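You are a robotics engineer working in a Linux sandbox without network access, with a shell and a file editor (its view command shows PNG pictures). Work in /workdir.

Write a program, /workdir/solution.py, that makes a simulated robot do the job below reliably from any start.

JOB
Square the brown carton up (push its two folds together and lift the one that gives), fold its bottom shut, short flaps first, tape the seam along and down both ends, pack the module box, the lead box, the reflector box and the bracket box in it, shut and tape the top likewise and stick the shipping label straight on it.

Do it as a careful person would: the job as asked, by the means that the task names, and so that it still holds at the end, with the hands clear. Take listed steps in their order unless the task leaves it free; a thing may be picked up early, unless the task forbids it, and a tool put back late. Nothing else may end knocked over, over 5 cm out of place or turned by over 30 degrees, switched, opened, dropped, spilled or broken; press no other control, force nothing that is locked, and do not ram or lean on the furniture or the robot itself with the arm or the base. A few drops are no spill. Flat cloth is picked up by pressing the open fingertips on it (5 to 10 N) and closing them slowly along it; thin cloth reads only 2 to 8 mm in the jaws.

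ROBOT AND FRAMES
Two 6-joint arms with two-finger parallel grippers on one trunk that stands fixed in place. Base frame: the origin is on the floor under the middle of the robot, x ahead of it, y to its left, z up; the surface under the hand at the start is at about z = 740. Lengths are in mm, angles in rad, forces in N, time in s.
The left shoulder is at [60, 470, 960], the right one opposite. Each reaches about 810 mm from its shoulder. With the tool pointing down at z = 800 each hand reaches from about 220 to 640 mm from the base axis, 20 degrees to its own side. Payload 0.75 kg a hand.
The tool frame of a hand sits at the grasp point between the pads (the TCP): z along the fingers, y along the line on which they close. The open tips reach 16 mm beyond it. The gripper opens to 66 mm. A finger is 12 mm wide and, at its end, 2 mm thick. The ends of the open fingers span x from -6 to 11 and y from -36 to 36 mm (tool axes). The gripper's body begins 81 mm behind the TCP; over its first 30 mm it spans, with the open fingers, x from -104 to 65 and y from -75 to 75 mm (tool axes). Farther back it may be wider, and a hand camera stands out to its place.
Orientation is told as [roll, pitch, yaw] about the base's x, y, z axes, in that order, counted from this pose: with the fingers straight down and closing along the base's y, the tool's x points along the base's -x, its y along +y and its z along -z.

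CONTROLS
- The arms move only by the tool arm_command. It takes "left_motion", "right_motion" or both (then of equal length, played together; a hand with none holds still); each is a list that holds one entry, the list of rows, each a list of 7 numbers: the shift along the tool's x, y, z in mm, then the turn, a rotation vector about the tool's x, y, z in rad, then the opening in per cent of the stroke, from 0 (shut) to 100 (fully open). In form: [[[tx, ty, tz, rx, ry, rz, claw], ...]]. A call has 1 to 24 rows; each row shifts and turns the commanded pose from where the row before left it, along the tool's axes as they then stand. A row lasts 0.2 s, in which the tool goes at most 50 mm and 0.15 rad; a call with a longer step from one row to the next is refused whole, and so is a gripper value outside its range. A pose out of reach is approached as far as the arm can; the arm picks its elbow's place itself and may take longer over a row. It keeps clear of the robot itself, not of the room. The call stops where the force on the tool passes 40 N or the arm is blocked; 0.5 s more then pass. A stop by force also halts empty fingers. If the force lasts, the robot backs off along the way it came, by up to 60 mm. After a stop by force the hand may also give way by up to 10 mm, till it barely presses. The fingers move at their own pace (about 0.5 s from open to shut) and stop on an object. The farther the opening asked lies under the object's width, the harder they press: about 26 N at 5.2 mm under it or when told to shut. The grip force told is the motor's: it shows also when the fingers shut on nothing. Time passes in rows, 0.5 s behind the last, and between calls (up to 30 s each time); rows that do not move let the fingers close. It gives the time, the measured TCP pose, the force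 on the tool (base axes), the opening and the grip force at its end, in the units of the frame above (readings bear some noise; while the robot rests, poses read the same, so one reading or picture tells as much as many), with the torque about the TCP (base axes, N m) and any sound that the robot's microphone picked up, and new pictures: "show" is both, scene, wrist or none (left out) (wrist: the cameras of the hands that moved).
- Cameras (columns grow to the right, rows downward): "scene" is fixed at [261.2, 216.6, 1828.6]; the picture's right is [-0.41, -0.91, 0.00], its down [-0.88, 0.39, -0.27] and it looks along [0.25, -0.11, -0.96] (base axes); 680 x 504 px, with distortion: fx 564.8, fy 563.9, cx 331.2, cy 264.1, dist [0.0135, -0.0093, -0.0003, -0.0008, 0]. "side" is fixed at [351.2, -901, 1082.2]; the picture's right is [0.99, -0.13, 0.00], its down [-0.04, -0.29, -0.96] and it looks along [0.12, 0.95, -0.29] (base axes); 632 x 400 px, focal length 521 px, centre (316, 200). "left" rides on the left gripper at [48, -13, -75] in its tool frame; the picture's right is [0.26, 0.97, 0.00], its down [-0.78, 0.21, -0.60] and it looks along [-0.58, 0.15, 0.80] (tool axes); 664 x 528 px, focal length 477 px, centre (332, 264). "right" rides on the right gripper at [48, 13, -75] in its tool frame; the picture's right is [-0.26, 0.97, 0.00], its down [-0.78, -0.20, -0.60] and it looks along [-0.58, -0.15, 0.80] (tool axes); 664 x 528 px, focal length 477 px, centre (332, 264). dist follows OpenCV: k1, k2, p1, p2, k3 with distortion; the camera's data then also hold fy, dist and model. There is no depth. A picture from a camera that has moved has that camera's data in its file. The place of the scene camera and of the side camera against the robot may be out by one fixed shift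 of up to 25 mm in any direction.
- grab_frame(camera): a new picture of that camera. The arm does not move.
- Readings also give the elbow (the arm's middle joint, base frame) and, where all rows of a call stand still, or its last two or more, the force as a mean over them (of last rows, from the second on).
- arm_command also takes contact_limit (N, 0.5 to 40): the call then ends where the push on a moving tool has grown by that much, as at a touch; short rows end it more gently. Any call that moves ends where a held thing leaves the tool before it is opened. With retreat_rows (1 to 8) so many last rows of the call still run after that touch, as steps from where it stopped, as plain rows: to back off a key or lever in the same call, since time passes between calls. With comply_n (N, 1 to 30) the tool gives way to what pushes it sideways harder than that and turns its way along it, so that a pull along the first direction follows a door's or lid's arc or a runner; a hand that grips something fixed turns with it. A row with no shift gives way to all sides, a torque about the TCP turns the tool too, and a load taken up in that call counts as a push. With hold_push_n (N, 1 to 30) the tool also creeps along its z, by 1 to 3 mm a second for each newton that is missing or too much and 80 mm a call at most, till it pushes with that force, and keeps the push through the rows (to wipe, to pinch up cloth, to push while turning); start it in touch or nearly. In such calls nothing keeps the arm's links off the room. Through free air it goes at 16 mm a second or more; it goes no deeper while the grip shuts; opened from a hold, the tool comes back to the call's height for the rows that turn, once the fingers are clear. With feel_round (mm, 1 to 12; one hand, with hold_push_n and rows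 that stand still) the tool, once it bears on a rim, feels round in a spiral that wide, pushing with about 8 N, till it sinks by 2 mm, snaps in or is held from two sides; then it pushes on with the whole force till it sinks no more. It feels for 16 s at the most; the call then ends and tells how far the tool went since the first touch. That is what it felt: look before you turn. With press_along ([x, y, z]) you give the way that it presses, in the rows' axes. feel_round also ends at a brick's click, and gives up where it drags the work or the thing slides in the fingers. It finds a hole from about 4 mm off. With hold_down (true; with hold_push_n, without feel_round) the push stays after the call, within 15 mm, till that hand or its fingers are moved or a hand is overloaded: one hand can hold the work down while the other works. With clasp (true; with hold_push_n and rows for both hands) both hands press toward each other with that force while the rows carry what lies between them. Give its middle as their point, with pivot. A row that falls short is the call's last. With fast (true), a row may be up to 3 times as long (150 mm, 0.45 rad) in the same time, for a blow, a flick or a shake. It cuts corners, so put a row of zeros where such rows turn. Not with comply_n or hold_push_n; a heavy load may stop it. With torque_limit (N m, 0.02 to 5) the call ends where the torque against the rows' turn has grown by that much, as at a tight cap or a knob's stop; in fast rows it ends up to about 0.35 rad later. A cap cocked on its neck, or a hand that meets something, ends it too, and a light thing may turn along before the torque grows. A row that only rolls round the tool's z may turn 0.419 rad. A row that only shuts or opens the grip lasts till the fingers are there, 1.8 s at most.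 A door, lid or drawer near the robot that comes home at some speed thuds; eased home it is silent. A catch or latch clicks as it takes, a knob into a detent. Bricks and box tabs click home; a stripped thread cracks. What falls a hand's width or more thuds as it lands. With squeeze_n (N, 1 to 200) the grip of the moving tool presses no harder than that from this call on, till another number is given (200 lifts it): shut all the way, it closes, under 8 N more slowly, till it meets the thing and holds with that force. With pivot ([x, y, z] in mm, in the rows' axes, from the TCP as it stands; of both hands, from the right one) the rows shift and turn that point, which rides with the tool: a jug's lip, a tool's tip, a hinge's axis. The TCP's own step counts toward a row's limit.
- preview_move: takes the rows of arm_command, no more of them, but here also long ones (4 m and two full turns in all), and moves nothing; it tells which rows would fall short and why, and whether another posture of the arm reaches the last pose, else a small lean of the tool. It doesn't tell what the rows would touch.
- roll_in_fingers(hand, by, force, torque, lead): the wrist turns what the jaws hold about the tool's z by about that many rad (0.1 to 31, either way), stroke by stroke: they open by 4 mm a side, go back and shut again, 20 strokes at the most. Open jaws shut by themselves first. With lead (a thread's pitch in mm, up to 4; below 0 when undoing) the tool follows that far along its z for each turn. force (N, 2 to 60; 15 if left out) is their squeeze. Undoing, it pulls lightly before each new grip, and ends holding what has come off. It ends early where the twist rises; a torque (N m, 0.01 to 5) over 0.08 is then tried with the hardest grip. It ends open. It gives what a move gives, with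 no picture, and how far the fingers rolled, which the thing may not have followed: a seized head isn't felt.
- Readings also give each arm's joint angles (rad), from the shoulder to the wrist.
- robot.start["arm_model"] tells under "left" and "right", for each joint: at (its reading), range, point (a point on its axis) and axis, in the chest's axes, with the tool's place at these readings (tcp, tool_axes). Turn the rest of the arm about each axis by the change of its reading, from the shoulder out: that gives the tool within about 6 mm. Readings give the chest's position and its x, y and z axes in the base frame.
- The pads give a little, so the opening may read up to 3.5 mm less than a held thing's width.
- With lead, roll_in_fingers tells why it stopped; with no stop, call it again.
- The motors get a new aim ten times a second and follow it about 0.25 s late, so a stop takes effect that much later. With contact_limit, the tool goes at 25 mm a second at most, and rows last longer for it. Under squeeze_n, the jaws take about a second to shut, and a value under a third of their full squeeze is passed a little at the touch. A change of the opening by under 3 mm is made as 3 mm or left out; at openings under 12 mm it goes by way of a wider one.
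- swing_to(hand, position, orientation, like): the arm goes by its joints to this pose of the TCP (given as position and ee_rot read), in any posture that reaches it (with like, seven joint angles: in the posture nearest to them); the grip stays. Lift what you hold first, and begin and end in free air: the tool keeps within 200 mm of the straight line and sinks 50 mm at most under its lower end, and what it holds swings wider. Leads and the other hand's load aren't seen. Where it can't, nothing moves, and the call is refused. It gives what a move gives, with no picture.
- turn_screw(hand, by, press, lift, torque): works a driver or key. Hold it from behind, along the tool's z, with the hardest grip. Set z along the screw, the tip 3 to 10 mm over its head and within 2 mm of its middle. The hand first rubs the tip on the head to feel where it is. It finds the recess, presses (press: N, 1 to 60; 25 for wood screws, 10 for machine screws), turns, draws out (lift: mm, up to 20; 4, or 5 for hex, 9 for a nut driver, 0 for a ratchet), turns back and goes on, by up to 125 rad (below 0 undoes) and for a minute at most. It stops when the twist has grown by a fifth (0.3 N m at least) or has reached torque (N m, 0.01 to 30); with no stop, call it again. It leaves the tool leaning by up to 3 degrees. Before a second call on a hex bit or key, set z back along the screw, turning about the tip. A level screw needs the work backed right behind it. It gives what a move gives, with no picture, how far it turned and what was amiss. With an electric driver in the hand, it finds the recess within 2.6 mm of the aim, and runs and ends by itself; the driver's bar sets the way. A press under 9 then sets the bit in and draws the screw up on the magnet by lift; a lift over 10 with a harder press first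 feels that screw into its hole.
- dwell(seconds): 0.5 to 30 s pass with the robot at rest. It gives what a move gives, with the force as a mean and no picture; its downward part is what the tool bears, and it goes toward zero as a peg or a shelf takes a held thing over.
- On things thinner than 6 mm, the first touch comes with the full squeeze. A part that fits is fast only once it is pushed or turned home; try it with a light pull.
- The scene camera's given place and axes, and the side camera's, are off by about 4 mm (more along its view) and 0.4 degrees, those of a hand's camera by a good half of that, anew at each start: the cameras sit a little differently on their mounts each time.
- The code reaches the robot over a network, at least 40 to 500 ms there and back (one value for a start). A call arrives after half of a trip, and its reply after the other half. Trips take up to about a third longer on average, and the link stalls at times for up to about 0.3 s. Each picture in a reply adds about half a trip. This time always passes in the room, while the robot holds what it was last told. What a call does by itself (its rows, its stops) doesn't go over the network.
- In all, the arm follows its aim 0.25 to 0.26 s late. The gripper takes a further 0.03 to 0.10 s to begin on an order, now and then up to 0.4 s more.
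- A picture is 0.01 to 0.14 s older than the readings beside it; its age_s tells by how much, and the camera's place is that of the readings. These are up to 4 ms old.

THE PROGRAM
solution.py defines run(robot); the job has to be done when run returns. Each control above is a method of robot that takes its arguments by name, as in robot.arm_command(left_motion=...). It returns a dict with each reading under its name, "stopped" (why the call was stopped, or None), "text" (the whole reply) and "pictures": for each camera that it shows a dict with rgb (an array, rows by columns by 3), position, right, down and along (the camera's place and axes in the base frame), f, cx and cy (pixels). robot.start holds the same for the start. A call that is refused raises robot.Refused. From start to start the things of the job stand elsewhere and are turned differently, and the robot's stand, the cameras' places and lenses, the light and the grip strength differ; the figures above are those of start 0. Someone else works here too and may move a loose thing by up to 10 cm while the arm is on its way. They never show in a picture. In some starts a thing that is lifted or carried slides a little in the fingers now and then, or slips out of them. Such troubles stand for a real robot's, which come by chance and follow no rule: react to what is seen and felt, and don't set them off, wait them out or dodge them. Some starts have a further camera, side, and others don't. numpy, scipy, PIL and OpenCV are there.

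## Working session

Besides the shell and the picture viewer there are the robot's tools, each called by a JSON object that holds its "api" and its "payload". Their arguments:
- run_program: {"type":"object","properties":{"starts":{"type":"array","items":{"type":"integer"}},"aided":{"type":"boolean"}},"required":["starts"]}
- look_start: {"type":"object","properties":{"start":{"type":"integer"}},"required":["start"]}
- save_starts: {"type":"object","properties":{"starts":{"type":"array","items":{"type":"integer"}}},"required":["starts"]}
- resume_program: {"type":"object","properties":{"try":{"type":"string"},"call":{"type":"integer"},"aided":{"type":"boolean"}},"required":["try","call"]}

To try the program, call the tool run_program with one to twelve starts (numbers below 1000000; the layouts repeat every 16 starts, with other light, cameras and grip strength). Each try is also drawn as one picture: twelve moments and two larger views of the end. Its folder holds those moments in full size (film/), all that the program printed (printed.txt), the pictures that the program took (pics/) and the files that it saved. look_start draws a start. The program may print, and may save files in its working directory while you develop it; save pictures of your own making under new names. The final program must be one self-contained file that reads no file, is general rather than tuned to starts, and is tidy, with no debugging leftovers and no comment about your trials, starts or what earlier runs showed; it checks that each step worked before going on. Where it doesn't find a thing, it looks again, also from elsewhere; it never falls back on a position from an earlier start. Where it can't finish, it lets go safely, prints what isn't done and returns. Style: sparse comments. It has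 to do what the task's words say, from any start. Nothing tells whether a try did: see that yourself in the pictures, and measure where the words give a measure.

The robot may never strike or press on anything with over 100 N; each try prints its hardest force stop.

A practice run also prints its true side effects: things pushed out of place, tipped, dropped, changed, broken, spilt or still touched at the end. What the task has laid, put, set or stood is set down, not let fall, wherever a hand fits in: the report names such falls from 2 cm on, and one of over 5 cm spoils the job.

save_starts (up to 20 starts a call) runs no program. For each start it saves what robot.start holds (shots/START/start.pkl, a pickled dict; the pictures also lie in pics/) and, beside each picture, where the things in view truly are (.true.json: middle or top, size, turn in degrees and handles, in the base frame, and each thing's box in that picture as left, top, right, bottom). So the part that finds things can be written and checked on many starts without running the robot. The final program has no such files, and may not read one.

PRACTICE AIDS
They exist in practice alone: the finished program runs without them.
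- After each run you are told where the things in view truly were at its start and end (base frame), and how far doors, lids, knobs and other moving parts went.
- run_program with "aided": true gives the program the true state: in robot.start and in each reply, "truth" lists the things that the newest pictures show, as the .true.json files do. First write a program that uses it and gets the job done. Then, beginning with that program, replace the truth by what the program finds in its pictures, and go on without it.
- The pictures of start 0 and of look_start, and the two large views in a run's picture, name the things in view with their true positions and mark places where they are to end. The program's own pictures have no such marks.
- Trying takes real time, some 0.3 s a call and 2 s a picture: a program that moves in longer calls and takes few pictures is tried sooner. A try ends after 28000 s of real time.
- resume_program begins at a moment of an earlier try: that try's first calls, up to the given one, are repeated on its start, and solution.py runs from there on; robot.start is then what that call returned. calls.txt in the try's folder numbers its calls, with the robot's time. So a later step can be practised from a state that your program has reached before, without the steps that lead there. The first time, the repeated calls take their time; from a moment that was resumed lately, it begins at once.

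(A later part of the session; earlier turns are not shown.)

```bash
cd /workdir && cat src/f_square.py src/g_flaps.py
```

```text
# ---------------------------------------------------------------- squaring up

PIN_Y = -15.0


def lower_finger(azimuth, tilt, up, opening):
    """Axes and lower fingertip of a leaning hand that has one finger above the other."""
    return tool_axes(lean(azimuth, tilt), up * EZ), vec(3, -up * max(opening / 2 + 1.3, 2.25), 16)


def held_at(frame, point, finger):
    return frame @ tip_at(point, *finger)


def tip_of(arm, frame, finger):
    return apply(inv(frame) @ arm.place(), finger[1])


def feel_table(rig, frame, spots):
    """The heights at which fingertips read when they rest on the table; spots: {arm: (x, y, finger)}."""
    def light():
        return [arm for arm in spots if arm.force[2] < 17]

    for z, step in ((8, 12), (2, 3), (-0.5, 3), (-3, 3)):
        if light():
            rig.play({arm: line(arm.goal(), held_at(frame, (*spots[arm][:2], z), spots[arm][2]), step) for arm in light()})
    if light():
        rig.play({arm: [arm.goal()] * 2 for arm in light()}, loads={arm: [[(4 * EZ, spots[arm][2][1])]] * 2 for arm in spots})
    heights = [tip_of(arm, frame, spot[2])[2] for arm, spot in spots.items()]
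    check(np.abs(heights).max() < 7.5, "a fingertip has not come down on the table")
    return heights


def right_fold(angle):
    return vec(0, -LENGTH / 2 - WIDTH * np.cos(rad(angle)), WIDTH * np.sin(rad(angle)))


def under_fold(x, angle):
    """Where a fingertip bears on the lower wall, just inside the right fold."""
    slope = rad(max(angle, 42))
    return np.maximum(right_fold(angle) + (x, 13 * np.cos(slope), -13 * np.sin(slope)), (-np.inf, -np.inf, 0))


def plan_fold_grip(job, arm, frames):
    y = LENGTH / 2 if arm.side > 0 else right_fold(job.carton.angle)[1]
    options = []
    for x in (-30, -60, 0, 30, -90):
        for tilt in (14, 5, 24):
            for up in (1, -1):
                finger = lower_finger(-90 * arm.side, tilt, up, 0)
                spots = [(frames[0], 14, 70), *((F, 12, 0) for F in frames), (frames[-1], 10, 70)]
                poses = [held_at(F, (x, y + arm.side * out, z), finger) for F, out, z in spots]
                options.append((abs(x + 30) / 60 + abs(tilt - 14) / 30, poses[:2] + through(poses[1:-1]) + poses[-1:], (x, y, finger)))
    return rate(arm, options, SHUT_HAND, job.solids(), 14)


def plan_pin(job, F):
    options = []
    for azimuth in (0, -10):
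        for up in (1, -1):
            steep, flat = (lower_finger(azimuth, tilt, up, 0) for tilt in (30, 47))
            poses = [held_at(F, (x, PIN_Y, z), finger) for x, z, finger in
                     ((-138, 50, steep), (-138, 0, steep), (-123, 4, flat), (-140, 20, flat))]
            options.append((-azimuth / 10 - up / 4, poses, (steep, flat)))
    return rate(job.rig.left, options, SHUT_HAND, job.solids(), 10)


def plan_lift(job, F):
    options = []
    for x in (-105, -85):
        for azimuth in (90, 75, 60):
            for tilt in (42, 36):
                for up in (1, -1):
                    finger = lower_finger(azimuth, tilt, up, STROKE)
                    spots = [(x, -268, 70), (x, -268, 0)] + [under_fold(x, a) for a in (2, 20, 45, 70, 90, 112)]
                    cost = (x + 105) / 30 + (90 - azimuth) / 40 + (42 - tilt) / 12 - up / 10
                    options.append((cost, [held_at(F, spot, finger) for spot in spots], (x, finger)))
    return rate(job.rig.right, options, OPEN_HAND, job.solids(), 14)


def plan_stand(job, lying):
    """A hand's way from the pinch on the upper flap till the carton stands on its top flaps."""
    F = lying.place
    standing = lying.but(place=planar(max(420, job.edge + 110), F[1, 3] - 40, rad(-91)), lying=False)
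    first, last = (carton.frame() @ pose((0, 0, RIM_X + z)) for carton, z in ((lying, 0), (standing, 2)))
    way = [shifted(blend(first, last, t), (20 * np.sin(np.pi * t) ** 0.5 + 45 * np.sin(np.pi * t)) * EZ)
           for t in np.linspace(0, 1, 13)[2:-1]] + [last]
    rim = apply(lying.flap(0, 0), (0, 0, FLAP - 20))
    check(room([pose()], standing.bulk().points(), job.solids()) > 5, "there is no room to stand the carton up")

    def plan(arm):
        options = []
        for azimuth in (30, 20, 40, 10, 0):
            for shift in (20, 50, -10):
                for up in (1, -1):
                    pinch = pose(rim + arm.side * shift * F[:3, 1], F[:3, :3] @ tool_axes(lean(-arm.side * azimuth, 90), up * EZ))
                    pitched = nudged(pinch, np.r_[0, 0, 0, F[:3, 1] * rad(12)])
                    poses = [pitched @ pose((0, 0, -50)), pitched] + [T @ inv(first) @ pinch for T in way]
                    poses.append(poses[-1] @ pose((0, 0, -50)))
                    options.append((abs(azimuth - 30) / 40 + abs(shift - 20) / 60, poses, poses))
        cost, poses, posture = rate(arm, options, OPEN_HAND, job.solids() + [TOP])
        return cost, (cost, arm, standing, poses, posture)

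    return cheapest(plan, [(0, job.rig.left), (0.3, job.rig.right)])


def plan_flat_place(job):
    """Where the flat carton has to lie for both hands to open it and stand it up."""
    here = job.carton.place
    rim = inv(here) @ job.carton.bulk().T
    points = apply(rim, block(*[(-half, half) for half in job.carton.bulk().size / 2], 18))
    least = min(8.0, room([here], points, job.solids()) - 2)
    candidates = [(0.0, [here])] if 455 < here[0, 3] < 490 and abs(heading(here)) < rad(8) else []
    for x, y, yaw in product((468, 462, 478), here[1, 3] + np.arange(-90, 91, 15), (0, 6, -6, -11)):
        F = planar(x, y, rad(yaw))
        spare = room([F], points, job.solids())
        for way in ([here, F], [here, planar(here[0, 3], y, heading(here)), F]):
            if spare > least and room(through(way, 15, 0.05), points, job.solids()) > least:
                candidates.append((0.1 * len(way) + abs(x - 468) / 30 + abs(y - 60) / 200 + abs(yaw) / 10
                                   + 2 * max(0, 1 - spare / 30) ** 2, way))
                break

    def plan(way):
        F = way[-1]
        cost = plan_pin(job, F)[0] + plan_lift(job, F)[0] + plan_stand(job, job.carton.but(place=F, angle=46))[0] / 2
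        grips = [plan_fold_grip(job, arm, way) for arm in job.rig.arms if way[1:]]
        cost += sum(grip[0] for grip in grips) / 2
        return cost, (cost, way, [grip[1:] for grip in grips])

    return cheapest(plan, candidates)


def slide_flat(job):
    """Takes the flat carton between the fingertips by its two folds and slides it to where it is opened."""
    rig = job.rig
    _, way, plans = with_room(job, plan_flat_place, 2.0)
    if not plans:
        return
    here, target = way[0], way[-1]
    grips = {arm: grip for arm, (grip, _) in zip(rig.arms, plans)}
    for arm, (_, posture) in zip(rig.arms, plans):
        job.go(arm, posture, 0)
    job.glance()
    heights = feel_table(rig, here, {arm: (x, y + 14 * arm.side, finger) for arm, (x, y, finger) in grips.items()})

    def both(F, out, up):
        return {arm: held_at(F, (x, y + arm.side * out, z + up), finger)
                for (arm, (x, y, finger)), z in zip(grips.items(), heights)}

    def go(F, out, up, step):
        rig.play({arm: line(arm.goal(), T, step) for arm, T in both(F, out, up).items()})

    go(here, 14, 1, 3)
    go(here, -2, 1, 3)
    out = max(-2.0, (rig.left.miss() - rig.right.miss()) @ here[:3, 1] / 2 - 6)
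    go(here, out, 1, 3)
    job.carton.place = target
    rig.play({arm: [both(F, out, 1)[arm] for F in through(way, 6, 0.025)] for arm in rig.arms})
    go(target, 10, 1, 4)
    go(target, 10, 70, 15)


def pin_flap(rig, F, finger, table):
    """Presses the left fingertips on the strip of the lower flap that stands out under the upper one."""
    arm = rig.left
    for x in (-123.5, -122, -125, -120.5):
        rig.move(arm, held_at(F, (-138, PIN_Y, table + 8), finger), held_at(F, (-135, PIN_Y, table + 6), finger), step=4)
        rig.settle(arm, within=0.8)
        rig.move(arm, held_at(F, (x - 1.5, PIN_Y, table + 5.5), finger), step=2)
        rig.move(arm, held_at(F, (x, PIN_Y, table + 2), finger), step=1.5)
        arm.load = [(14 * EZ, finger[1])]
        rig.play({arm: [arm.goal()] * 2})
        if 1.3 < tip_of(arm, F, finger)[2] - table < 5.2:
            return x
        arm.load = []
        rig.move(arm, shifted(arm.goal(), 12 * EZ), step=4)
    raise Failed("the fingertips do not get onto the lower flap")


def lift_fold(job):
    """Holds the lower wall down, lifts the right fold and pushes it toward the left one till the creases give."""
    rig = job.rig
    left, right = rig.arms
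    seen = job.sight_carton(job.overlook(left, apply(job.carton.place, (-60, -50, 0))), [job.carton])
    check(seen and apart(seen.place, job.carton.place)[0] < 25, "the flat carton is not where it was slid")
    job.carton, F = seen, seen.place
    _, (steep, flat), pin_posture = plan_pin(job, F)
    _, (x, finger), lift_posture = plan_lift(job, F)
    job.go(left, pin_posture, 0)
    job.go(right, lift_posture, STROKE)
    job.glance()
    pin_table, table = feel_table(rig, F, {left: (-138, PIN_Y, steep), right: (x, -268, finger)})
    pinned = pin_flap(rig, F, steep, pin_table)

    def lift(*angles):
        rig.play({right: [held_at(F, under_fold(x, a) + table * EZ, finger) for a in angles]})

    def leave(angles):
        if len(angles):
            lift(*angles)
        rig.move(right, shifted(right.goal(), F[:3, :3] @ (0, -45, 0)), shifted(right.goal(), F[:3, :3] @ (0, -60, 90)), step=15)

    def unpin():
        left.load = []
        rig.move(left, shifted(left.goal(), 8 * EZ), step=4)
        rig.move(left, *(shifted(left.goal(), F[:3, :3] @ d) for d in ((-15, 0, 6), (-28, 0, 30), (-28, 0, 120))), step=12)

    rig.move(right, held_at(F, (x, -266, table + 0.5), finger), held_at(F, under_fold(x, 2) + table * EZ, finger), step=2)
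    lift(*range(3, 13))
    left.load = [(11 * EZ, steep[1])]
    rig.move(left, held_at(F, (pinned + 1, PIN_Y, pin_table + 2), flat), step=2, turn=0.03)
    lift(*range(13, 25))
    seen = job.sight_carton(rig.look(right), [job.carton.but(angle=22.0)], ("angle",), wide=False)
    if not (seen and seen.angle > 17 and np.all(np.abs(apply(inv(F), seen.place[:3, 3])) < (14, 8, 1))):
        lift(*range(22, 1, -2))
        rig.move(right, held_at(F, (x, -268, table + 2), finger), held_at(F, (x, -268, 70), finger), step=8)
        unpin()
        raise Failed("the fold has not given")
    job.carton.angle = 46.0
    lift(*range(26, 113, 3), *range(106, 62, -6))
    unpin()
    leave(range(60, 35, -5))


def open_flat(job):
    job.survey(job.carton, job.carton.but(angle=2.0), job.carton.but(angle=40.0), free=("angle",))
    if job.carton.angle < 35:
        if job.carton.angle < 4:
            job.survey(job.carton.but(angle=2.0))
        slide_flat(job)
        lift_fold(job)
        job.survey(free=("angle",))
        check(job.carton.angle > 35, "the carton has fallen flat again")


def stand_up(job):
    """Pinches the upper flap and stands the carton on its top flaps."""
    rig = job.rig
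    if job.carton.lying:
        _, arm, standing, poses, posture = with_room(job, lambda job: plan_stand(job, job.carton))
        expected = [standing.but(angle=57.0), job.carton]
        job.go(arm, posture, STROKE)
        job.glance()
        rig.move(arm, poses[1], step=15)
        try:
            check(rig.grip(arm, 0) < 12, "the fingers have not met the flap")
            rig.move(arm, *poses[2:-1], step=15, turn=0.08)
            job.carton = expected[0]
        finally:
            rig.grip(arm, 50)
            rig.move(arm, arm.goal() @ pose((0, 0, -50)))
            job.survey(*expected, free=("angle",))
    check(not job.carton.lying, "the carton does not stand")


def diagonal_of(angle):
    """The azimuth of the diagonal through the folds, against the seam."""
    return azimuth_of(Carton(None, angle=angle).corner(0))


def squeezed(carton, goal, angle, t):
    """The carton at this angle and a share t of its way to the goal, led by its two folds."""
    middle = carton.place[:2, 3]
    diagonal = (np.degrees(heading(carton.place)) + diagonal_of(carton.angle)) % 180
    yaw = diagonal + t * (103 - diagonal) - diagonal_of(angle)
    return carton.but(place=planar(*(middle + t * (goal - middle)), rad(yaw)), angle=angle)


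def round_fold(arm, carton, out, opening, tilt, roll):
    """Open fingers astride the fold on this arm's side."""
    half, inward = rad(carton.angle / 2), 180 + carton.angle / 2
    depth = opening / 2 / np.tan(half) - CARD_THICK / np.sin(half) - 2.5 - out
    point = carton.corner(0) + depth * lean(inward, 90) + 160 * EZ
    return carton.place @ pose(R=rot_z(np.pi * (arm.side < 0))) @ tip_at(point, stance(inward, tilt, roll))


def snug(angle):
    """Fingers set wide would wedge a sharp fold shut."""
    return np.clip(4 * round(6 * np.tan(rad(angle / 2))), 16, 40)


def plan_squeeze(job, far):
    """The open tube is too limp to be turned by its walls, so the squeeze also takes it to where its flaps are folded."""
    carton = job.carton

    def plan(goal):
        way = [squeezed(carton, goal, angle, t) for t, angle in [*np.linspace((0, carton.angle), (1, far), 6), (1, 90.0)]]
        check(sweep_room(job, way[1:]) > min(5.0, sweep_room(job, way[:1]) - 2), "there is no room to square the carton")
        plan_flaps(job, way[-1], SHORT)
        keys = list(zip(way, [36, 0, 0, 0, 0, 0, 45]))
        rated = {arm: rate(arm, [(abs(tilt - 65) / 20 + (roll == 0) / 4,
                                  [round_fold(arm, now, out, snug(now.angle), tilt, roll) for now, out in keys], (tilt, roll))
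                                 for tilt in (65, 55) for roll in (180, 0)], OPEN_HAND, job.solids()) for arm in job.rig.arms}
        cost = sum(cost for cost, _, _ in rated.values()) / 4
        return cost, (cost, goal, rated)

    return cheapest(plan, [(abs(y - carton.place[1, 3]) / 150 + max(0, abs(y - 40) - 50) / 50 + abs(dx) / 50, vec(max(400, job.edge + 100) + dx, y))
                           for y in range(-60, 121, 15) for dx in (0, -20, 20)])


def squeeze(job, far):
    """Takes the standing carton's two folds between open fingers and pushes them together to this angle."""
    _, goal, plans = with_room(job, lambda job: plan_squeeze(job, far))
    rig, carton, first = job.rig, job.carton, job.carton.angle
    closing = [(first, 0, out, snug(first)) for out in (28, 21, 14, 8, 4, 4, 4, 4, 0)]
    pushing = [(angle, t, 0, snug(angle)) for t, angle in np.linspace((0, first), (1, far), 22)[1:]]
    easing = [(angle, 1, 0, 40) for angle in (far, *np.arange(far, 80, -4))] + [(82, 1, 20, 40), (82, 1, 45, 40)]
    for arm, (_, _, posture) in plans.items():
        job.go(arm, posture, 44)
    job.glance()
    job.carton = squeezed(carton, goal, 90.0, 1)
    steps = closing + pushing + easing
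    ways = {arm: [round_fold(arm, squeezed(carton, goal, angle, t), out, opening, *hold) for angle, t, out, opening in steps]
            for arm, (_, hold, _) in plans.items()}
    openings = [44] * 5 + [step[3] for step in steps[5:]]
    for k in (0, *range(len(closing), len(closing + pushing) + 1, 3)):
        rows = slice(k, {0: len(closing), len(closing + pushing): None}.get(k, k + 3))
        try:
            rig.play({arm: way[rows] for arm, way in ways.items()}, dict.fromkeys(rig.arms, openings[rows]))
        except Failed as stop:
            # A fold that widens comes loose in the fingers.
            check("left the tool" in str(stop), stop)


def ready_to_fold(job):
    try:
        return 87.5 < job.carton.angle < 96 and plan_flaps(job, job.carton, SHORT)
    except Failed:
        return False


def make_square(job):
    """Over-bends the creases, further each time, till the carton stays square."""
    far = 126.5
    job.survey(job.carton, job.carton.but(angle=60.0), free=("angle",))
    for _ in range(4):
        if ready_to_fold(job):
            return
        squeeze(job, far if job.carton.angle < 87.5 else 110.0)
        job.survey(free=("angle",))
        far = min(134.0, far + 0.6 * (90 - job.carton.angle))
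    check(abs(job.carton.angle - 90) < 8, "the carton does not stay square")


# ---------------------------------------------------------------- flaps, and turning the carton

SHORT, LONG = (1, 3), (0, 2)
OVERBENT = {SHORT: 138.0, LONG: 90.0}
HAND_BUT_TIPS = np.vstack([BODY, finger_points(0, 25)])


def sides_for(rig, carton, pair):
    """Gives each arm the one of two opposite sides that lies toward it."""
    return dict(zip(rig.arms, sorted(pair, key=lambda k: -carton.wall(k)[1, 3])))


def choose_pair(job, options, points, solids, enough=20.0):
    """Chooses for both arms from options(arm), so that the hands also keep clear of each other."""
    for first in (job.rig.right, job.rig.left):
        second = job.rig.other(first)
        try:
            (poses, tag), posture = choose(first, [(c, P, (P, tag)) for c, P, tag in options(first)], points, solids, enough)
            moving = [hand_solids(T, 0) for T in poses]
            return {first: (tag, posture), second: choose(second, options(second), points, solids, enough, moving)}
        except Failed:
            continue
    raise Failed("the two hands find no way to get there together")


def on_flap(carton, k, fold, grasp, out=0.0):
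    """Shut fingertips on the outer face of a flap. grasp: the hand's turn from square on, its tilt, its closing line."""
    turn, tilt, across = grasp
    wall, flap = carton.wall(k), carton.flap(k, fold)
    tilt = np.interp(fold, [-60, -10, 90, 140], [84, tilt, tilt, 12 + abs(turn) / 5])
    R = wall[:3, :3] @ tool_axes(lean(turn, tilt), across)
    return touch(apply(flap, (-CARD_THICK / 2, 0, np.interp(fold, [90, 140], [56, 51]))), -flap[:3, 0], R, out)


def fold_reached(carton, k, arm):
    x, _, z = apply(inv(carton.flap(k, 0)) @ arm.place(), TIP)
    return np.degrees(np.arctan2(x, z)) + 4


def plan_flaps(job, carton, pair):
    sides, far = sides_for(job.rig, carton, pair), OVERBENT[pair]
    first = min(carton.long if pair == LONG else carton.short, 0.0) - 4
    beside = carton.but(level=carton.level - 10).panels(20, LONG) * (pair == SHORT)

    def options(arm):
        found = []
        for turn in (0, 25, -25, 50, -50):
            for tilt in (32, 45):
                for across in (EX, -EX, EY, -EY):
                    grasp = (turn, tilt, across)
                    poses = [on_flap(carton, sides[arm], first, grasp, 25)]
                    poses += [on_flap(carton, sides[arm], fold, grasp) for fold in np.linspace(first, far, 7)]
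                    found.append((abs(turn) / 50 + (pair == LONG) * (abs(across[0]) + (45 - tilt) / 40), poses, grasp))
        return found

    return sides, first, choose_pair(job, options, HAND_BUT_TIPS, job.solids() + beside + carton.panels()[::2] + [TOP], 14)


def fold_flaps(job, pair, seconds):
    """Pushes two opposite flaps in at once and holds them there, so that the creases set."""
    rig, carton, far = job.rig, job.carton, OVERBENT[pair]
    sides, first, plans = plan_flaps(job, carton, pair)
    for arm, (_, posture) in plans.items():
        job.go(arm, posture, 0)
    job.glance()

    def push(steps, forces):
        rig.play({arm: [on_flap(carton, k, fold, plans[arm][0], out) for fold, out, _ in steps] for arm, k in sides.items()},
                 loads={arm: [[(-carton.flap(k, fold)[:3, 0] * forces[arm] * share, TIP)] for fold, _, share in steps]
                        for arm, k in sides.items()})

    forces = dict.fromkeys(rig.arms, 6.0 if pair == LONG else 4.0)
    push([(first, out, 0) for out in (18, 12, 6, 2)], forces)
    for begin, end in zip((first, 36, 70), (36, 70, far)):
        push([(fold, 0, np.interp(fold, [first + 4, first + 30], [0, 1])) for fold in np.linspace(begin, end, 3 + int((end - begin) / 5))], forces)
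        more = dict(forces)
        for _ in range(5):
            behind = [arm for arm, k in sides.items() if fold_reached(carton, k, arm) < end - (3.5 if end == far else 12)
                      and -arm.force @ carton.flap(k, end)[:3, 0] < 24]
            if not behind:
                break
            more.update({arm: more[arm] + 3 for arm in behind})
            push([(end, 0, 1)] * 2, more)
    reached = min(fold_reached(carton, k, arm) for arm, k in sides.items())
    rig.wait(seconds)
    rest = 88.0 if pair == SHORT else 52.0
    push([(fold, 0, 0) for fold in np.arange(far - 3, rest - 30, -6)] + [(rest - 30, 15, 0), (rest - 30, 35, 0)], forces)
    check(reached > far - 14, "the flaps do not go down")
    job.carton = carton.but(angle=90.0, **{"short" if pair == SHORT else "long": rest})


def fold_short_flaps(job):
    if job.carton.level == BOTTOM_UP:
        make_square(job)
    else:
        job.survey()
        arrange(job, lambda carton: plan_flaps(job, carton, SHORT) and 0, (-55, -70, -42, 70, -90))
    fold_flaps(job, SHORT, 180)


def fold_long_flaps(job):
    job.survey(*(job.carton.but(long=fold) for fold in (job.carton.long, 0.0, 40.0)), wanted=["tape gun"])
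    arrange(job, lambda carton: plan_flaps(job, carton, LONG) and taping_cost(job, carton), TAPING_AZIMUTHS)
    fold_flaps(job, LONG, 120)


def spread_flaps(job):
    """Bends the long top flaps outward, to let a hand in."""
    rig = job.rig
    job.survey(free=("long",))
    carton = job.carton
    sides = sides_for(rig, carton, LONG)

    def hand(arm, fold, out, up, grasp):
        flap = carton.flap(sides[arm], fold)
        R = carton.wall(sides[arm])[:3, :3] @ tool_axes(lean(*grasp), -EY)
        return shifted(touch(apply(flap, (CARD_THICK / 2, 0, 60)), flap[:3, 0], R, out), up * EZ)

    first = min(carton.long, 0.0)
    steps = [(first, 17, up) for up in (50, 36, 24, 12, 0)] + [(first, out, 0) for out in (13, 9)]
    steps += [(fold, np.interp(fold, [-30, 0], [0, 7]), 0) for fold in np.linspace(first - 4, -96, 22)]
    steps += [(-96, 0, 0)] * 40 + [(fold, 3, 0) for fold in range(-90, -41, 8)] + [(-40, 8, up) for up in (10, 30, 50)]
    plans = choose_pair(job, lambda arm: [(abs(turn) / 60 + tilt / 30, [hand(arm, *step, (turn, tilt)) for step in steps[:30:4]], (turn, tilt))
                                          for turn in (0, 50, -50) for tilt in (10, 16, 22)], SHUT_HAND, job.solids(), 12)
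    for arm, (_, posture) in plans.items():
        job.go(arm, posture, 0)
    job.glance()
    job.carton = carton.but(long=-50.0)
    rig.play({arm: [hand(arm, *step, plans[arm][0]) for step in steps] for arm in rig.arms},
             loads={arm: [[(carton.flap(k, fold)[:3, 0] * np.interp(n, [7, 11, 68, 69], [0, 5, 5, 0]), TIP)]
                          for n, (fold, _, _) in enumerate(steps)] for arm, k in sides.items()})
    job.survey(free=("long",))
    check(job.carton.long < -38, "the top flaps do not stay spread")


def sweep_room(job, cartons):
    """The least room that the walls of these cartons have."""
    rims = [apply(carton.place, np.linspace(carton.corner(k), carton.corner(k + 1), 12) + z * EZ)
            for carton in cartons for k in range(4) for z in (10, 70)]
    return room([pose()], np.vstack(rims), job.solids()) - CARD_THICK


def plan_swivel(job, target):
    """Both hands' postures and ways to take the carton between the fingertips and turn and shift it.
    Spread flaps are pinched instead of the walls beneath them."""
    carton, here = job.carton, job.carton.place
    turn = wrap(heading(target) - heading(here), np.pi)
    turn += np.pi * (turn < -rad(75))
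    steps = [(0, out) for out in (35, 27, 19, 12, 7, 3, 0, -2, -4, -5, -5, -5)]
    steps += [(t, -5) for t in np.linspace(0, 1, 6 + int(abs(turn) * 9 + apart(here, target)[0] / 12))]
    steps += [(1, out) for out in (-5, -5, -5, 0, 5, 15, 25, 35)]
    keys = steps[:1] + [(t, 0) for t in np.linspace(0, 1, 5)] + steps[-1:]
    placed = {t: carton.but(place=planar(*blend(here, target, t)[:2, 3], heading(here) + t * turn)) for t, _ in keys + steps}
    check(sweep_room(job, [placed[t] for t, _ in steps[11:-7]]) > 0, "there is no room to turn the carton")

    def plan(pair):
        pinched = pair == LONG and carton.long < -20
        frames = {arm: {t: placed[t].flap(k, carton.long) if pinched else placed[t].wall(k) for t in placed}
                  for arm, k in sides_for(job.rig, placed[0.5], pair).items()}

        def hand(arm, t, out, first, last, tilt, roll):
            F, swerve = frames[arm][t], first + t * (last - first)
            if pinched:
                return F @ tip_at((0, 0, FLAP - 17 + out), rot_x(rad(swerve)) @ stance(90, 0, roll))
            return touch(apply(F, (-CARD_THICK / 2, 0, carton.level - 30)), -F[:3, 0], F[:3, :3] @ stance(swerve, tilt, roll), out)

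        grasps = [(a, b, tilt, roll) for a in (-40, -20, 0, 20, 40) for b in (-40, -20, 0, 20, 40)
                  for tilt in (58, 42)[:2 - pinched] for roll in (0, 180)]
        plans = choose_pair(job, lambda arm: [((abs(g[0]) + abs(g[1]) + abs(58 - g[2])) / 90, [hand(arm, *key, *g) for key in keys], g)
                                              for g in grasps], OPEN_HAND if pinched else SHUT_HAND, job.solids() + [TOP])
        openings = [34 * pinched * (not 8 <= k < len(steps) - 8) for k in range(1, len(steps))]
        return 0, (openings, {arm: (posture, [hand(arm, *step, *grasp) for step in steps[1:]])
                              for arm, (grasp, posture) in plans.items()})

    return cheapest(plan, [(abs(placed[0.5].wall(pair[0])[0, 0]), pair) for pair in (LONG, SHORT)])


def swivel(job, target):
    openings, plans = plan_swivel(job, target)
    for arm, (posture, _) in plans.items():
        job.go(arm, posture, openings[0])
    job.glance()
    job.carton = job.carton.but(place=target)
    job.rig.play({arm: way for arm, (_, way) in plans.items()}, dict.fromkeys(plans, openings))


def arrange(job, cost_of, azimuths, best_y=-10):
    """Turns and shifts the carton till cost_of finds the next step easy enough. The best azimuth comes first."""
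    def plan(place):
        cost = cost_of(job.carton.but(place=place))
        plan_swivel(job, place)
        return cost, (cost, place)

    def search(job):
        candidates = []
        for k, azimuth in enumerate(azimuths):
            for x in np.arange(max(345, job.edge + 85), 441, 18):
                for y in range(-130, 111, 24):
                    place = planar(x, y, rad(azimuth))
                    spare = sweep_room(job, [job.carton.but(place=place)])
                    if spare > 8:
                        candidates.append((0.35 * k + abs(x - 395) / 50 + abs(y - best_y) / 90 + max(0.0, 1 - spare / 50) ** 2, place))
        return cheapest(plan, candidates, 120)

    for limit in (1.5, 2.5, 4):
        try:
            if job.carton.place[0, 3] > job.edge + 62 and cost_of(job.carton) < limit:
                return
        except Failed:
            pass
        swivel(job, with_room(job, search)[1])
        job.survey()
    cost_of(job.carton)


def plan_flip(job, carton):
    """Both hands' ways to clasp the carton by its long walls, lift it, turn it end over end and set it down."""
    place = carton.facing_away().place
    rising = [(z, 0, np.interp(z, [RIM_X, 215], [20, 0])) for z in np.linspace(RIM_X, 215, 12)]
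    heights = [*np.linspace(215, 70, 16), *np.arange(66, UPRIGHT - HEIGHT / 2 - 2, -4)]
    sinking = [(z, np.pi, np.interp(z, [100, 200], [-36, 0])) for z in heights]
    steps = ([(*rising[0], out) for out in (30, 22, 14, 8, 3, 0, -2, -4)]
             + [(*step, -4) for step in rising + [(215, a, 0) for a in np.linspace(0, np.pi, 32)] + sinking]
             + [(*sinking[-1], out) for out in (-4, 0, 6, 16, 30)])
    check(place[0, 3] < job.board[0, 3] - 140, "the carton stands too near the board")

    def hand(arm, sense, roll, z, turn, tilt, out):
        R = stance(-90 * arm.side, 90 - tilt, roll)
        return place @ pose(z * EZ, rot_y(sense * turn)) @ touch(arm.side * (WIDTH / 2 + CARD_THICK) * EY, arm.side * EY, R, out)

    def plan(sense):
        rated = {arm: rate(arm, [(0, [hand(arm, sense, roll, *step) for step in steps[::5] + steps[-1:]], roll) for roll in (0, 180)],
                           OPEN_HAND, job.solids() + [TOP]) for arm in job.rig.arms}
        cost = sum(cost for cost, _, _ in rated.values()) / 3
        return cost, (cost, {arm: (posture, [hand(arm, sense, roll, *step) for step in steps],
                                   [[(place[:3, 1] * arm.side * 6 * (out < -3), TIP)] for *_, out in steps])
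                             for arm, (_, roll, posture) in rated.items()})

    return cheapest(plan, [(0, 1), (0, -1)])


def turn_over(job):
    """Either way up the carton has the same outline; the tape tells which side is on top."""
    job.survey()
    if seam_taped(job) > 0.5:
        arrange(job, lambda carton: plan_flip(job, carton)[0], (-10, 5, -22), 35)
        _, plans = plan_flip(job, job.carton)
        for arm, (posture, _, _) in plans.items():
            job.go(arm, posture, 56)
        job.glance()
        job.rig.play({arm: plan[1] for arm, plan in plans.items()}, loads={arm: plan[2] for arm, plan in plans.items()})
        job.survey()
        check(seam_taped(job) < 0.5, "the carton is not turned over")
    job.carton = Carton(job.carton.place, UPRIGHT)
```

```bash
cd /workdir && cat src/i_pack.py src/j_label.py src/dev.py; cat tmp/d1.txt tmp/d2.txt
```

```text
# ---------------------------------------------------------------- packing

FLOOR = 2 * CARD_THICK + 0.6
INSIDE = (WIDTH - CARD_THICK) / 2
PACKING_AZIMUTHS = (-15, -35, 5)


def packed_solids(job, carton):
    return [Solid(carton.place @ T, job.sizes[name]) for name, T in job.packed.items()]


def slots_for(job, name):
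    """Places in the carton's frame. The module box lies along one wall and the others are stacked across
    beside it, in the middle, where the short flaps do not sweep."""
    size = job.sizes[name]
    if name == "module box":
        return [pose((0, 0, FLOOR + size[2] / 2), rot_z(yaw)) for yaw in (0, np.pi)]
    side = -np.sign(job.packed["module box"][1, 3])
    below = FLOOR + sum(job.sizes[other][2] for other in job.packed if other != "module box")
    y = INSIDE - size[0] / 2 + 2.5 if below == FLOOR else 30
    return [pose((0, side * y, below + size[2] / 2), rot_z(yaw)) for yaw in (np.pi / 2, -np.pi / 2)]


def plan_put(job, carton, arm, name, hold):
    """The way down into the carton. Beside the module box, a box slides down the wall."""
    size, options = job.sizes[name], []
    for slot in slots_for(job, name):
        y, z = slot[1:3, 3]
        over = max(12, FLOOR + 48 + size[2] / 2 - z)
        for gap in (0, 6, 12):
            way = [(0, -y / 2, 125 + size[2] / 2 - z), (0, -y / 4, over + 15), (0, -y / 4, over), (0, 0, over), (0, 0, gap)]
            poses = [carton.place @ shifted(slot, d) @ hold for d in way]
            options.append((gap / 10, poses, (poses, slot)))
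    points = np.vstack([BODY, finger_points(min(STROKE, width_in(size, hold) + 7))])
    return rate(arm, options, points, carton.panels() + packed_solids(job, carton) + job.solids(name), 8)


def plan_shove(job, carton, arm):
    """The fingertips' way to push the module box against the wall on this arm's side."""
    side, size = arm.side * np.sign(carton.place[1, 1]), job.sizes["module box"]
    first, last = job.packed["module box"][1, 3] - side * size[1] / 2, side * (INSIDE - size[1] + 1)
    options, z = [], FLOOR + size[2] - 12
    for begin in (-14, -20, -26, -32):
        for end in (0, 8, -8):
            for roll in (0, 180):
                start = first - side * (11 - begin / 4)
                spots = [(start, 135, begin), (start, z, begin), (last, z, end), (last - 10 * side, z, end), (start, 135, begin)]
                poses = [carton.place @ touch(vec(0, y, up), -side * EY, stance(90 * side, tilt, roll)) for y, up, tilt in spots]
                options.append((abs(end) / 30 - (begin + 14) / 40, poses, (poses, side)))
    return rate(arm, options, SHUT_HAND, carton.panels() + job.solids(), 8)


def shove_module(job):
    rig = job.rig
    job.survey(free=("long",), wanted=["lead box"])
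    arm = rig.left if job.places["lead box"][1, 3] > 0 else rig.right
    arrange(job, lambda carton: plan_shove(job, carton, arm)[0] / 2, PACKING_AZIMUTHS, 35 * arm.side)
    _, (poses, side), posture = plan_shove(job, job.carton, arm)
    job.go(arm, posture, 0)
    job.glance()
    rig.move(arm, poses[1], step=12)
    rig.move(arm, *poses[2:4], step=4)
    rig.move(arm, poses[4], step=12)
    job.packed["module box"][1, 3] = side * (INSIDE - job.sizes["module box"][1] / 2)


def plan_pick(job, carton, name, grasps):
    def plan(grasp):
        arm, hold, _ = grasp
        check(room(reaching(job.places[name] @ hold), OPEN_HAND, carton.panels()) > 12, f"the carton is in the way of the {name}")
        cost = plan_put(job, carton, arm, name, hold)[0]
        return cost, (cost, grasp)

    return cheapest(plan, grasps)


def plan_draw(job, carton, arm, name):
    """The fingertips' way to hook over the far edge of a box and draw it closer."""
    box, size, solids = job.places[name], job.sizes[name], job.solids(name) + [carton.bulk()]
    toward, options = azimuth_of(box[:3, 3] - arm.shoulder), []
    for axis, half in ((sign * box[:3, k], size[k] / 2) for k in (0, 1) for sign in (1, -1)):
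        off = wrap(azimuth_of(axis) - toward, 360)
        barred = room([shifted(box, -d * axis) for d in (25, 50, 80)], Solid(pose(), size).points(), solids) < 3
        for tilt, turn, aside, roll in product((42, 32, 52), (0, 12, -12, 25, -25, 45, -45), (0, 14), (0, 180)):
            if max(abs(off), abs(off - turn)) < 70:
                spot = box[:3, 3] + size[2] / 2 * EZ + axis * (half + 7 + 9 * np.tan(rad(tilt))) + np.copysign(aside, off) * np.cross(EZ, axis)
                poses = [tip_at(spot + d, stance(toward + turn, tilt, roll))
                         for d in (30 * EZ, -10 * EZ, -10 * EZ - 90 * axis, 40 * EZ - 85 * axis)]
                options.append((abs(off) / 60 + tilt / 60 + abs(turn) / 90 + aside / 50 + 3 * barred, poses, poses))
    return rate(arm, options, SHUT_HAND, solids + [TOP], 12)


def draw_near(job, name):
    arm = job.rig.left if job.places[name][1, 3] > 0 else job.rig.right
    arrange(job, lambda carton: plan_draw(job, carton, arm, name)[0] / 2, PACKING_AZIMUTHS, -70 * arm.side)
    _, poses, posture = plan_draw(job, job.carton, arm, name)
    job.go(arm, posture, 0)
    job.glance()
    job.rig.move(arm, *poses[1:], step=6)
    job.survey(free=("long",), wanted=[name])


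def easiest(grasps, name):
    check(grasps, f"no hand can take the {name}")
    return min(cost for cost, _ in grasps), grasps


def fetch(job, name):
    """Takes a box that lies where the carton has to stand and sets it down at the side."""
    arrange(job, lambda carton: easiest(grasps_for(job, name, job.solids(name) + [carton.bulk()]), name)[0] / 2,
            PACKING_AZIMUTHS, -np.copysign(70, job.places[name][1, 3]))
    plan_aside(job, name, [job.carton.bulk()])[1]()
    job.survey(free=("long",), wanted=[name])


def pick(job, name):
    def plan(job):
        return easiest(grasps_for(job, name, job.solids(name)), name)

    def prepare():
        _, grasps = with_room(job, plan, 1.5, name)
        arrange(job, lambda carton: plan_pick(job, carton, name, grasps)[0] / 2, PACKING_AZIMUTHS, 35 * grasps[0][1][0].side)

    for _ in range(3):
        if not grasps_for(job, name, job.solids("tape gun", *BOXES)):
            draw_near(job, name)
    try:
        prepare()
    except Failed:
        fetch(job, name)
        prepare()
    _, grasp = plan_pick(job, job.carton, name, plan(job)[1])
    take_box(job, name, *grasp)
    return grasp[0]


def seen_inside(job, name):
    """Whether the box shows in the carton's mouth, to the scene camera or else to a hand's."""
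    def shows(view):
        mouth = view.shade([Solid(job.carton.top(), (LENGTH - 10, WIDTH - 10, 1))])
        top = view.shade([Solid(job.carton.place @ job.packed[name] @ pose(job.sizes[name] * EZ / 2), job.sizes[name] * (1, 1, 0))])
        return (view.tinted(*TINTS[name]) & mouth & grown(top, int(np.sqrt(top.sum())))).sum() > 0.15 * top.sum()

    job.park()
    return shows(job.rig.look()) or shows(job.peek(job.rig.left, job.carton.top()[:3, 3], [(-45, 0), (-45, 12)], 230))


def put_in(job, name):
    rig = job.rig
    holding = [arm for arm, (held, _) in job.held.items() if held == name]
    job.survey(free=("long",), wanted=[name] * (not holding))
    arm = holding[0] if holding else pick(job, name)
    job.go(arm, plan_put(job, job.carton, arm, name, job.held[arm][1])[2])
    job.check_grip(arm)
    job.glance()
    hold = job.held[arm][1]
    _, (poses, slot), _ = plan_put(job, job.carton, arm, name, hold)
    rig.move(arm, poses[0], step=14)
    rig.settle(arm)
    rig.move(arm, poses[1], step=12)
    rig.move(arm, *poses[2:], step=5)
    check(arm.miss()[2] < 12, f"the {name} does not go down into the carton")
    job.let_go(arm)
    rig.grip(arm, width_in(job.sizes[name], hold) + 7)
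    job.packed[name] = slot
    rig.move(arm, shifted(poses[-1], 22 * EZ), step=5)
    rig.move(arm, poses[0], step=14)


def pack(job, name):
    if name not in job.packed:
        put_in(job, name)
    if not seen_inside(job, name):
        del job.packed[name]
        raise Failed(f"the {name} is not to be seen in the carton")
    job.loose.remove(name)


# ---------------------------------------------------------------- the label

LABEL_END = LABEL[0] / 2
PINCH = vec(13 - LABEL_END, 0, 0)
DROOP = rad(11)
DABS = [(s, 0) for s in (30, 49, 12, -5, -22, -37, -51)] + [(s * way, 27 * way) for way in (1, -1) for s in range(-50, 51, 20)]


def pinching(up, tilt):
    return lower_finger(0, 90 - tilt, up, 0)[0]


def plan_peel(job, carton):
    """The left hand's way onto the label's free end and off the feeder with it, and its hold on the label."""
    label, options = job.places["label"], []
    for up in (1, -1):
        for turn in (0, 20, -20):
            for tilt in (14, 20, 26):
                spots = [((-45, 0, 12), tilt), ((-25, 0, 0), tilt), ((0, 0, 0), tilt), ((0, 0, 12), tilt + 4),
                         ((4, 0, 40), 32), ((-10, 0, 100), 32)]
                poses = [label @ tip_at(PINCH + d, rot_z(rad(turn)) @ pinching(up, t)) for d, t in spots]
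                held = label @ pose(PINCH, rot_y(rad(tilt) + DROOP)) @ pose(-PINCH)
                options.append((tilt / 20 + abs(turn) / 10, poses, (poses, inv(held) @ poses[2])))
    return choose(job.rig.left, options, np.vstack([BODY, finger_points(26)]), job.solids("label") + [carton.bulk(), TOP], 12)


def laying(spot, hold):
    """The left hand's way down with the label: the far end touches first and the hand swings about it."""
    first = spot @ pose((LABEL_END, 0, 0), rot_y(rad(26) + DROOP)) @ pose((-LABEL_END, 0, 0)) @ hold
    reach = LABEL_END - PINCH[0] - 2
    arc = [spot[:3, :3] @ (reach * vec(-np.cos(a), 0, np.sin(a))) for a in np.linspace(rad(26) + DROOP, rad(4), 12)]
    return [shifted(first, 40 * EZ)] + [shifted(first, point - arc[0]) for point in arc]


def plan_press(job, spot, solids=()):
    options = []
    for azimuth in (130, 100, 160, 70):
        for tilt in (25, 35):
            for roll in (0, 180):
                R = stance(azimuth, tilt, roll)
                poses = [spot @ touch(vec(*point, 0), EZ, R) for point in DABS]
                poses.insert(0, shifted(poses[0], 50 * EZ))
                if not solids or room(poses[:2], SHUT_HAND, solids) > 18:
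                    options.append((tilt / 40, poses, poses))
    return rate(job.rig.right, options, SHUT_HAND, job.solids("label"))


def plan_label(job, carton, hold):
    """On which half of the top the label goes, and both hands' ways there."""
    def plan(spot):
        way = laying(spot, hold)
        beside = Solid(carton.top() @ pose((0, 0, -55)), (2 * END, WIDTH + 6, 106))
        cost, _, posture = rate(job.rig.left, [(0, way + [shifted(way[-1], spot[:3, :3] @ (-50, 0, 30))], None)],
                                BODY, job.solids("label") + [beside, TOP], 15)
        more, *pressing = plan_press(job, spot, hand_solids(way[-1], 12))
        return cost + more, (cost + more, spot, posture, pressing)

    top = carton.facing_away().top()
    return cheapest(plan, [(0, top @ pose((0, y, 0), rot_z(yaw))) for y in (31, -31) for yaw in (0, np.pi)])


def peel_label(job):
    rig, arm = job.rig, job.rig.left
    arrange(job, lambda carton: plan_label(job, carton, plan_peel(job, carton)[0][1])[0] / 2, (-40, -55, -25, -70))
    (poses, hold), posture = plan_peel(job, job.carton)
    job.go(arm, posture, 26)
    job.glance()
    rig.move(arm, poses[1], step=8)
    rig.settle(arm, within=1.0)
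    rig.move(arm, poses[2], step=5)
    rig.grip(arm, 0)
    rig.move(arm, *poses[3:], step=4, turn=0.04)
    job.take_up(arm, "label", hold)
    job.loose.remove("label")


def sight_label(job, T):
    """The label's pose near T, shifted and turned in its own plane, or None."""
    view = job.rig.look()
    hands = [solid for arm in job.rig.arms for solid in arm_solids(arm)]
    hidden = view.shade(hands + board_plate(job.board))
    fit, share, x = best_fit(view, blobs(view.pale() & ~hidden, 300)[0], hidden,
                             lambda v: [Solid(T @ planar(*v, 0), LABEL)], [np.zeros(3)], (8, 8, 0.2))
    return T @ planar(*x, 0) if fit > 0.8 and share > 0.45 else None


def lay_label(job):
    rig = job.rig
    left, right = rig.arms
    hold = job.held[left][1]
    _, spot, posture, (pressing, press_posture) = plan_label(job, job.carton, hold)
    job.go(left, posture)
    rig.settle(left)
    job.glance()
    seen = sight_label(job, left.place() @ inv(hold))
    if seen is None:
        job.let_go(left)
        job.loose.append("label")
        raise Failed("the label is not in the fingers")
    way = laying(spot, inv(seen) @ left.place())
    rig.move(left, *way[:2], step=6)
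    rig.play({left: way[2:]})
    job.let_go(left)
    job.label = spot
    job.go(right, press_posture, 0)
    rig.move(right, shifted(pressing[1], 8 * EZ), step=12)
    rig.move(right, pressing[1], step=3)
    right.load = [(10 * EZ, TIP)]
    rig.play({right: [pressing[1]] * 2})
    lower = way[-1][:3, 1] * np.sign(way[-1][2, 1])
    rig.play({left: [shifted(way[-1], lower * opening / 2) for opening in (4, 8, 12, 12, 12)]}, {left: [12] * 5})
    rig.move(left, shifted(left.goal(), spot[:3, :3] @ (-22, 0, 1)), step=3)
    rig.move(left, shifted(left.goal(), spot[:3, :3] @ (-30, 0, 30)), step=8)
    lift_off(rig, right)


def press_label(job):
    rig, arm = job.rig, job.rig.right
    _, poses, posture = plan_press(job, job.label)
    job.go(arm, posture, 0)
    rig.move(arm, shifted(poses[1], 8 * EZ), step=12)
    dab = [(7, 0), (3, 0), (0, 9), (0, 9), (1, 0), (7, 0)]
    rig.play({arm: [shifted(T, up * EZ) for T in poses[1:] for up, _ in dab]},
             loads={arm: [[(push * EZ, TIP)] for _ in DABS for _, push in dab]})
    lift_off(rig, arm)


def stick_label(job):
    left = job.rig.left
    job.survey(wanted=["label"] * ("label" in job.loose))
    if "label" in job.loose:
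        peel_label(job)
    if left in job.held:
        lay_label(job)
    job.park(left)
    press_label(job)
    job.survey()
    top = job.carton.top()
    spots = [top @ pose((0, y, 0)) for y in (31, -31)]
    seen = [inv(top) @ T for T in (sight_label(job, spot) for spot in spots) if T is not None]
    check(seen and abs(wrap(heading(seen[0]), np.pi)) < rad(5), "the label does not lie straight on the carton")


# ---- development harness
import os, pickle, time, json, traceback
np.set_printoptions(precision=1, suppress=True, linewidth=200)
class Counted:
    def __init__(self, robot):
        self._r = robot; self.n = 0; self.start = robot.start; self.Refused = robot.Refused; self.last = robot.start; self.truth = {}
    def __getattr__(self, name):
        f = getattr(self._r, name)
        def g(**k):
            try: r = f(**k)
            except self.Refused as e:
                print(f'   #{self.n} {name} REFUSED', str(e)[:140]); raise
            self.n += 1
            if 'time' in r: self.last = r
            extra = [l for l in r.get('text', '').split('\n') if l and not l.startswith(('time', 'left_', 'right_', 'chest', 'picture')) and 'joints allow' not in l and 'stops so far' not in l]
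            if r.get('stopped'): extra.append('STOPPED ' + str(r['stopped']))
            if extra and name != 'grab_frame': print(f'   #{self.n} {name}:', ' | '.join(extra)[:200])
            if r.get('pictures'):
                self.truth = {t['name'].replace('brown carton ', ''): t for t in r.get('truth', [])}
            return r
        return g
class _P(pickle.Pickler):
    def persistent_id(self, o):
        if isinstance(o, type) and globals().get(o.__name__) is o and o.__module__ == Counted.__module__: return 'cls:' + o.__name__
        if isinstance(o, Counted): return 'robot'
def checkpoint(job, name):
    robot = job.rig.robot
    _P(open(f'ck_{name}.pkl', 'wb')).dump((robot.n, job))
    print(f'== ck_{name}: call {robot.n} t {robot.last["time"]:.0f} cpu {time.process_time():.0f}')
def restore(robot, path):
    class U(pickle.Unpickler):
        def persistent_load(self, k): return robot if k == 'robot' else globals()[k[4:]]
    n, job = U(open('/workdir/runs/' + path, 'rb')).load()
    if robot is not None: robot.n = n
    if isinstance(job, Job):
        for k, v in vars(Job(job.rig)).items(): vars(job).setdefault(k, v)
    return job
def keep(name, obj): _P(open(name + '.pkl', 'wb')).dump((0, obj))
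def report(arm, tag=''):
    r = RIG.robot.last; P = arm.place(); G = arm.goal()
    print(f'{tag} [{RIG.robot.n}] {arm.name} at', P[:3, 3], 'err', P[:3, 3] - G[:3, 3], 'F', r[arm.name + '_contact_force'], 'w', arm.width)
def snap(*cams):
    tr = {}
    for c in cams or ('scene', 'side'):
        try: RIG.call('grab_frame', camera=c); tr.update(RIG.robot.truth)
        except RIG.robot.Refused: pass
    RIG.robot.truth = tr
def true_carton(T=None):
    T = T or RIG.robot.truth
    th = [t['now'] if 'back' not in k else 180 - t['now'] for k, t in T.items() if k.endswith('wall')]
    a = rad(th[0]) if th else np.pi / 2
    c, s = np.cos(a), np.sin(a)
    walls = dict(front=vec(0, 75 * c, -75 * s - 1.7), back=vec(0, -75 * c, 75 * s + 1.7), left=vec(0, 110 + 1.7 * s, 1.7 * c), right=vec(0, -110 - 1.7 * s, -1.7 * c))
    P, Q = [], []
    for k, t in T.items():
        w = k.split()
        if k == 'brown carton': P.append(walls['front']); Q.append(t['centre'])
        elif w[-1] == 'wall': P.append(walls[w[0]]); Q.append(t['centre'])
        elif w[-1] == 'flap': P.append(walls[w[0]] + EX * (50.5 if w[0] in ('front', 'back') else 46.5) * (1 if w[1] == 'top' else -1)); Q.append(t['pivot'])
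    if len(P) < 3: return None, None
    P, Q = np.array(P), np.array(Q)
    R = Rotation.align_vectors(Q - Q.mean(0), P - P.mean(0))[0].as_matrix()
    return pose(Q.mean(0) - R @ P.mean(0), R), np.degrees(a)
def truth_line():
    T = RIG.robot.truth
    if not T: return ''
    C, th = true_carton()
    fl = ' '.join(f"{''.join(w[0] for w in k.split()[:2])}={t['now']:.0f}" for k, t in sorted(T.items()) if k.endswith('flap') and abs(t['now']) > 2)
    if C is None: return ' | true ' + fl + str([(t['centre'], t['yaw'], t['tilt']) for k, t in T.items() if k == 'brown carton'])
    return f" | true {C[:3, 3].round()} az {wrap(azimuth_of(C[:3, 1]), 180):.0f} axis {(100 * C[:3, 0]).round().astype(int)} th {th:.0f} " + fl
def state(tag='', cams=('scene', 'side')):
    if cams: snap(*cams)
    print(f'{tag} [{RIG.robot.n}]' + truth_line())
def _told(c):
    return f"{c.place[:2, 3].round()} az {np.degrees(heading(c.place)):.0f} {'lying' if c.lying else round(c.level)} th {c.angle:.0f} short {c.short:.0f} long {c.long:.0f}"
_survey, _glance = Job.survey, Job.glance
def survey(job, *a, **k):
    before = dict(job.places)
    _survey(job, *a, **k)
    moved = [f'{n} {flat_values(T) * (1, 1, 57.3)}' for n, T in job.places.items() if n not in before or apart(before[n], T)[0] > 8]
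    print(f'  survey [{job.rig.robot.n}]', _told(job.carton) + truth_line(), *moved)
def glance(job):
    _glance(job); print(f'  glance [{job.rig.robot.n}]' + truth_line())
Job.survey, Job.glance = survey, glance
_back_off = back_off
def back_off(job):
    r = job.rig.robot.last
    print('    misses', *(f"{a.name} {a.miss()} F {r.get(a.name + '_contact_force')} w {a.width}" for a in job.rig.arms))
    _back_off(job)
FLAT_STEPS = [step for _, steps in STEPS for step in steps]
def quiet_run(robot, **k):
    import builtins, io
    global print
    log = open('log.txt', 'w'); short = []
    def print(*a):
        line = ' '.join(str(x) for x in a); log.write(line + '\n'); log.flush()
        if not line.startswith((' ', '==')) or 'STOPPED' in line or 'thud' in line: short.append(line[:170])
    dev_run(robot, **k)
    builtins.print('\n'.join(short[:4] + short[4:][-5:]))
def dev_run(robot, resume=None, until=99, tries=2, then=None):
    global RIG
    robot = Counted(robot)
    job = restore(robot, resume) if resume else Job(Rig(robot))
    RIG = job.rig
    first = int(resume.split('ck_')[1][:2]) + 1 if resume else 0
    try:
        for k, step in list(enumerate(FLAT_STEPS))[first:until + 1]:
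            attempt(job, *step, tries=tries)
            checkpoint(job, f'{k:02d}_{step[0].__name__}')
        if then: then(job)
        if until >= len(FLAT_STEPS): stand_back(job)
    except Exception as e:
        print('GAVE UP', repr(e), [f'{f.name}:{f.lineno}' for f in traceback.extract_tb(e.__traceback__)][2:])
        checkpoint(job, 'failed'); state('end')
    return job
```

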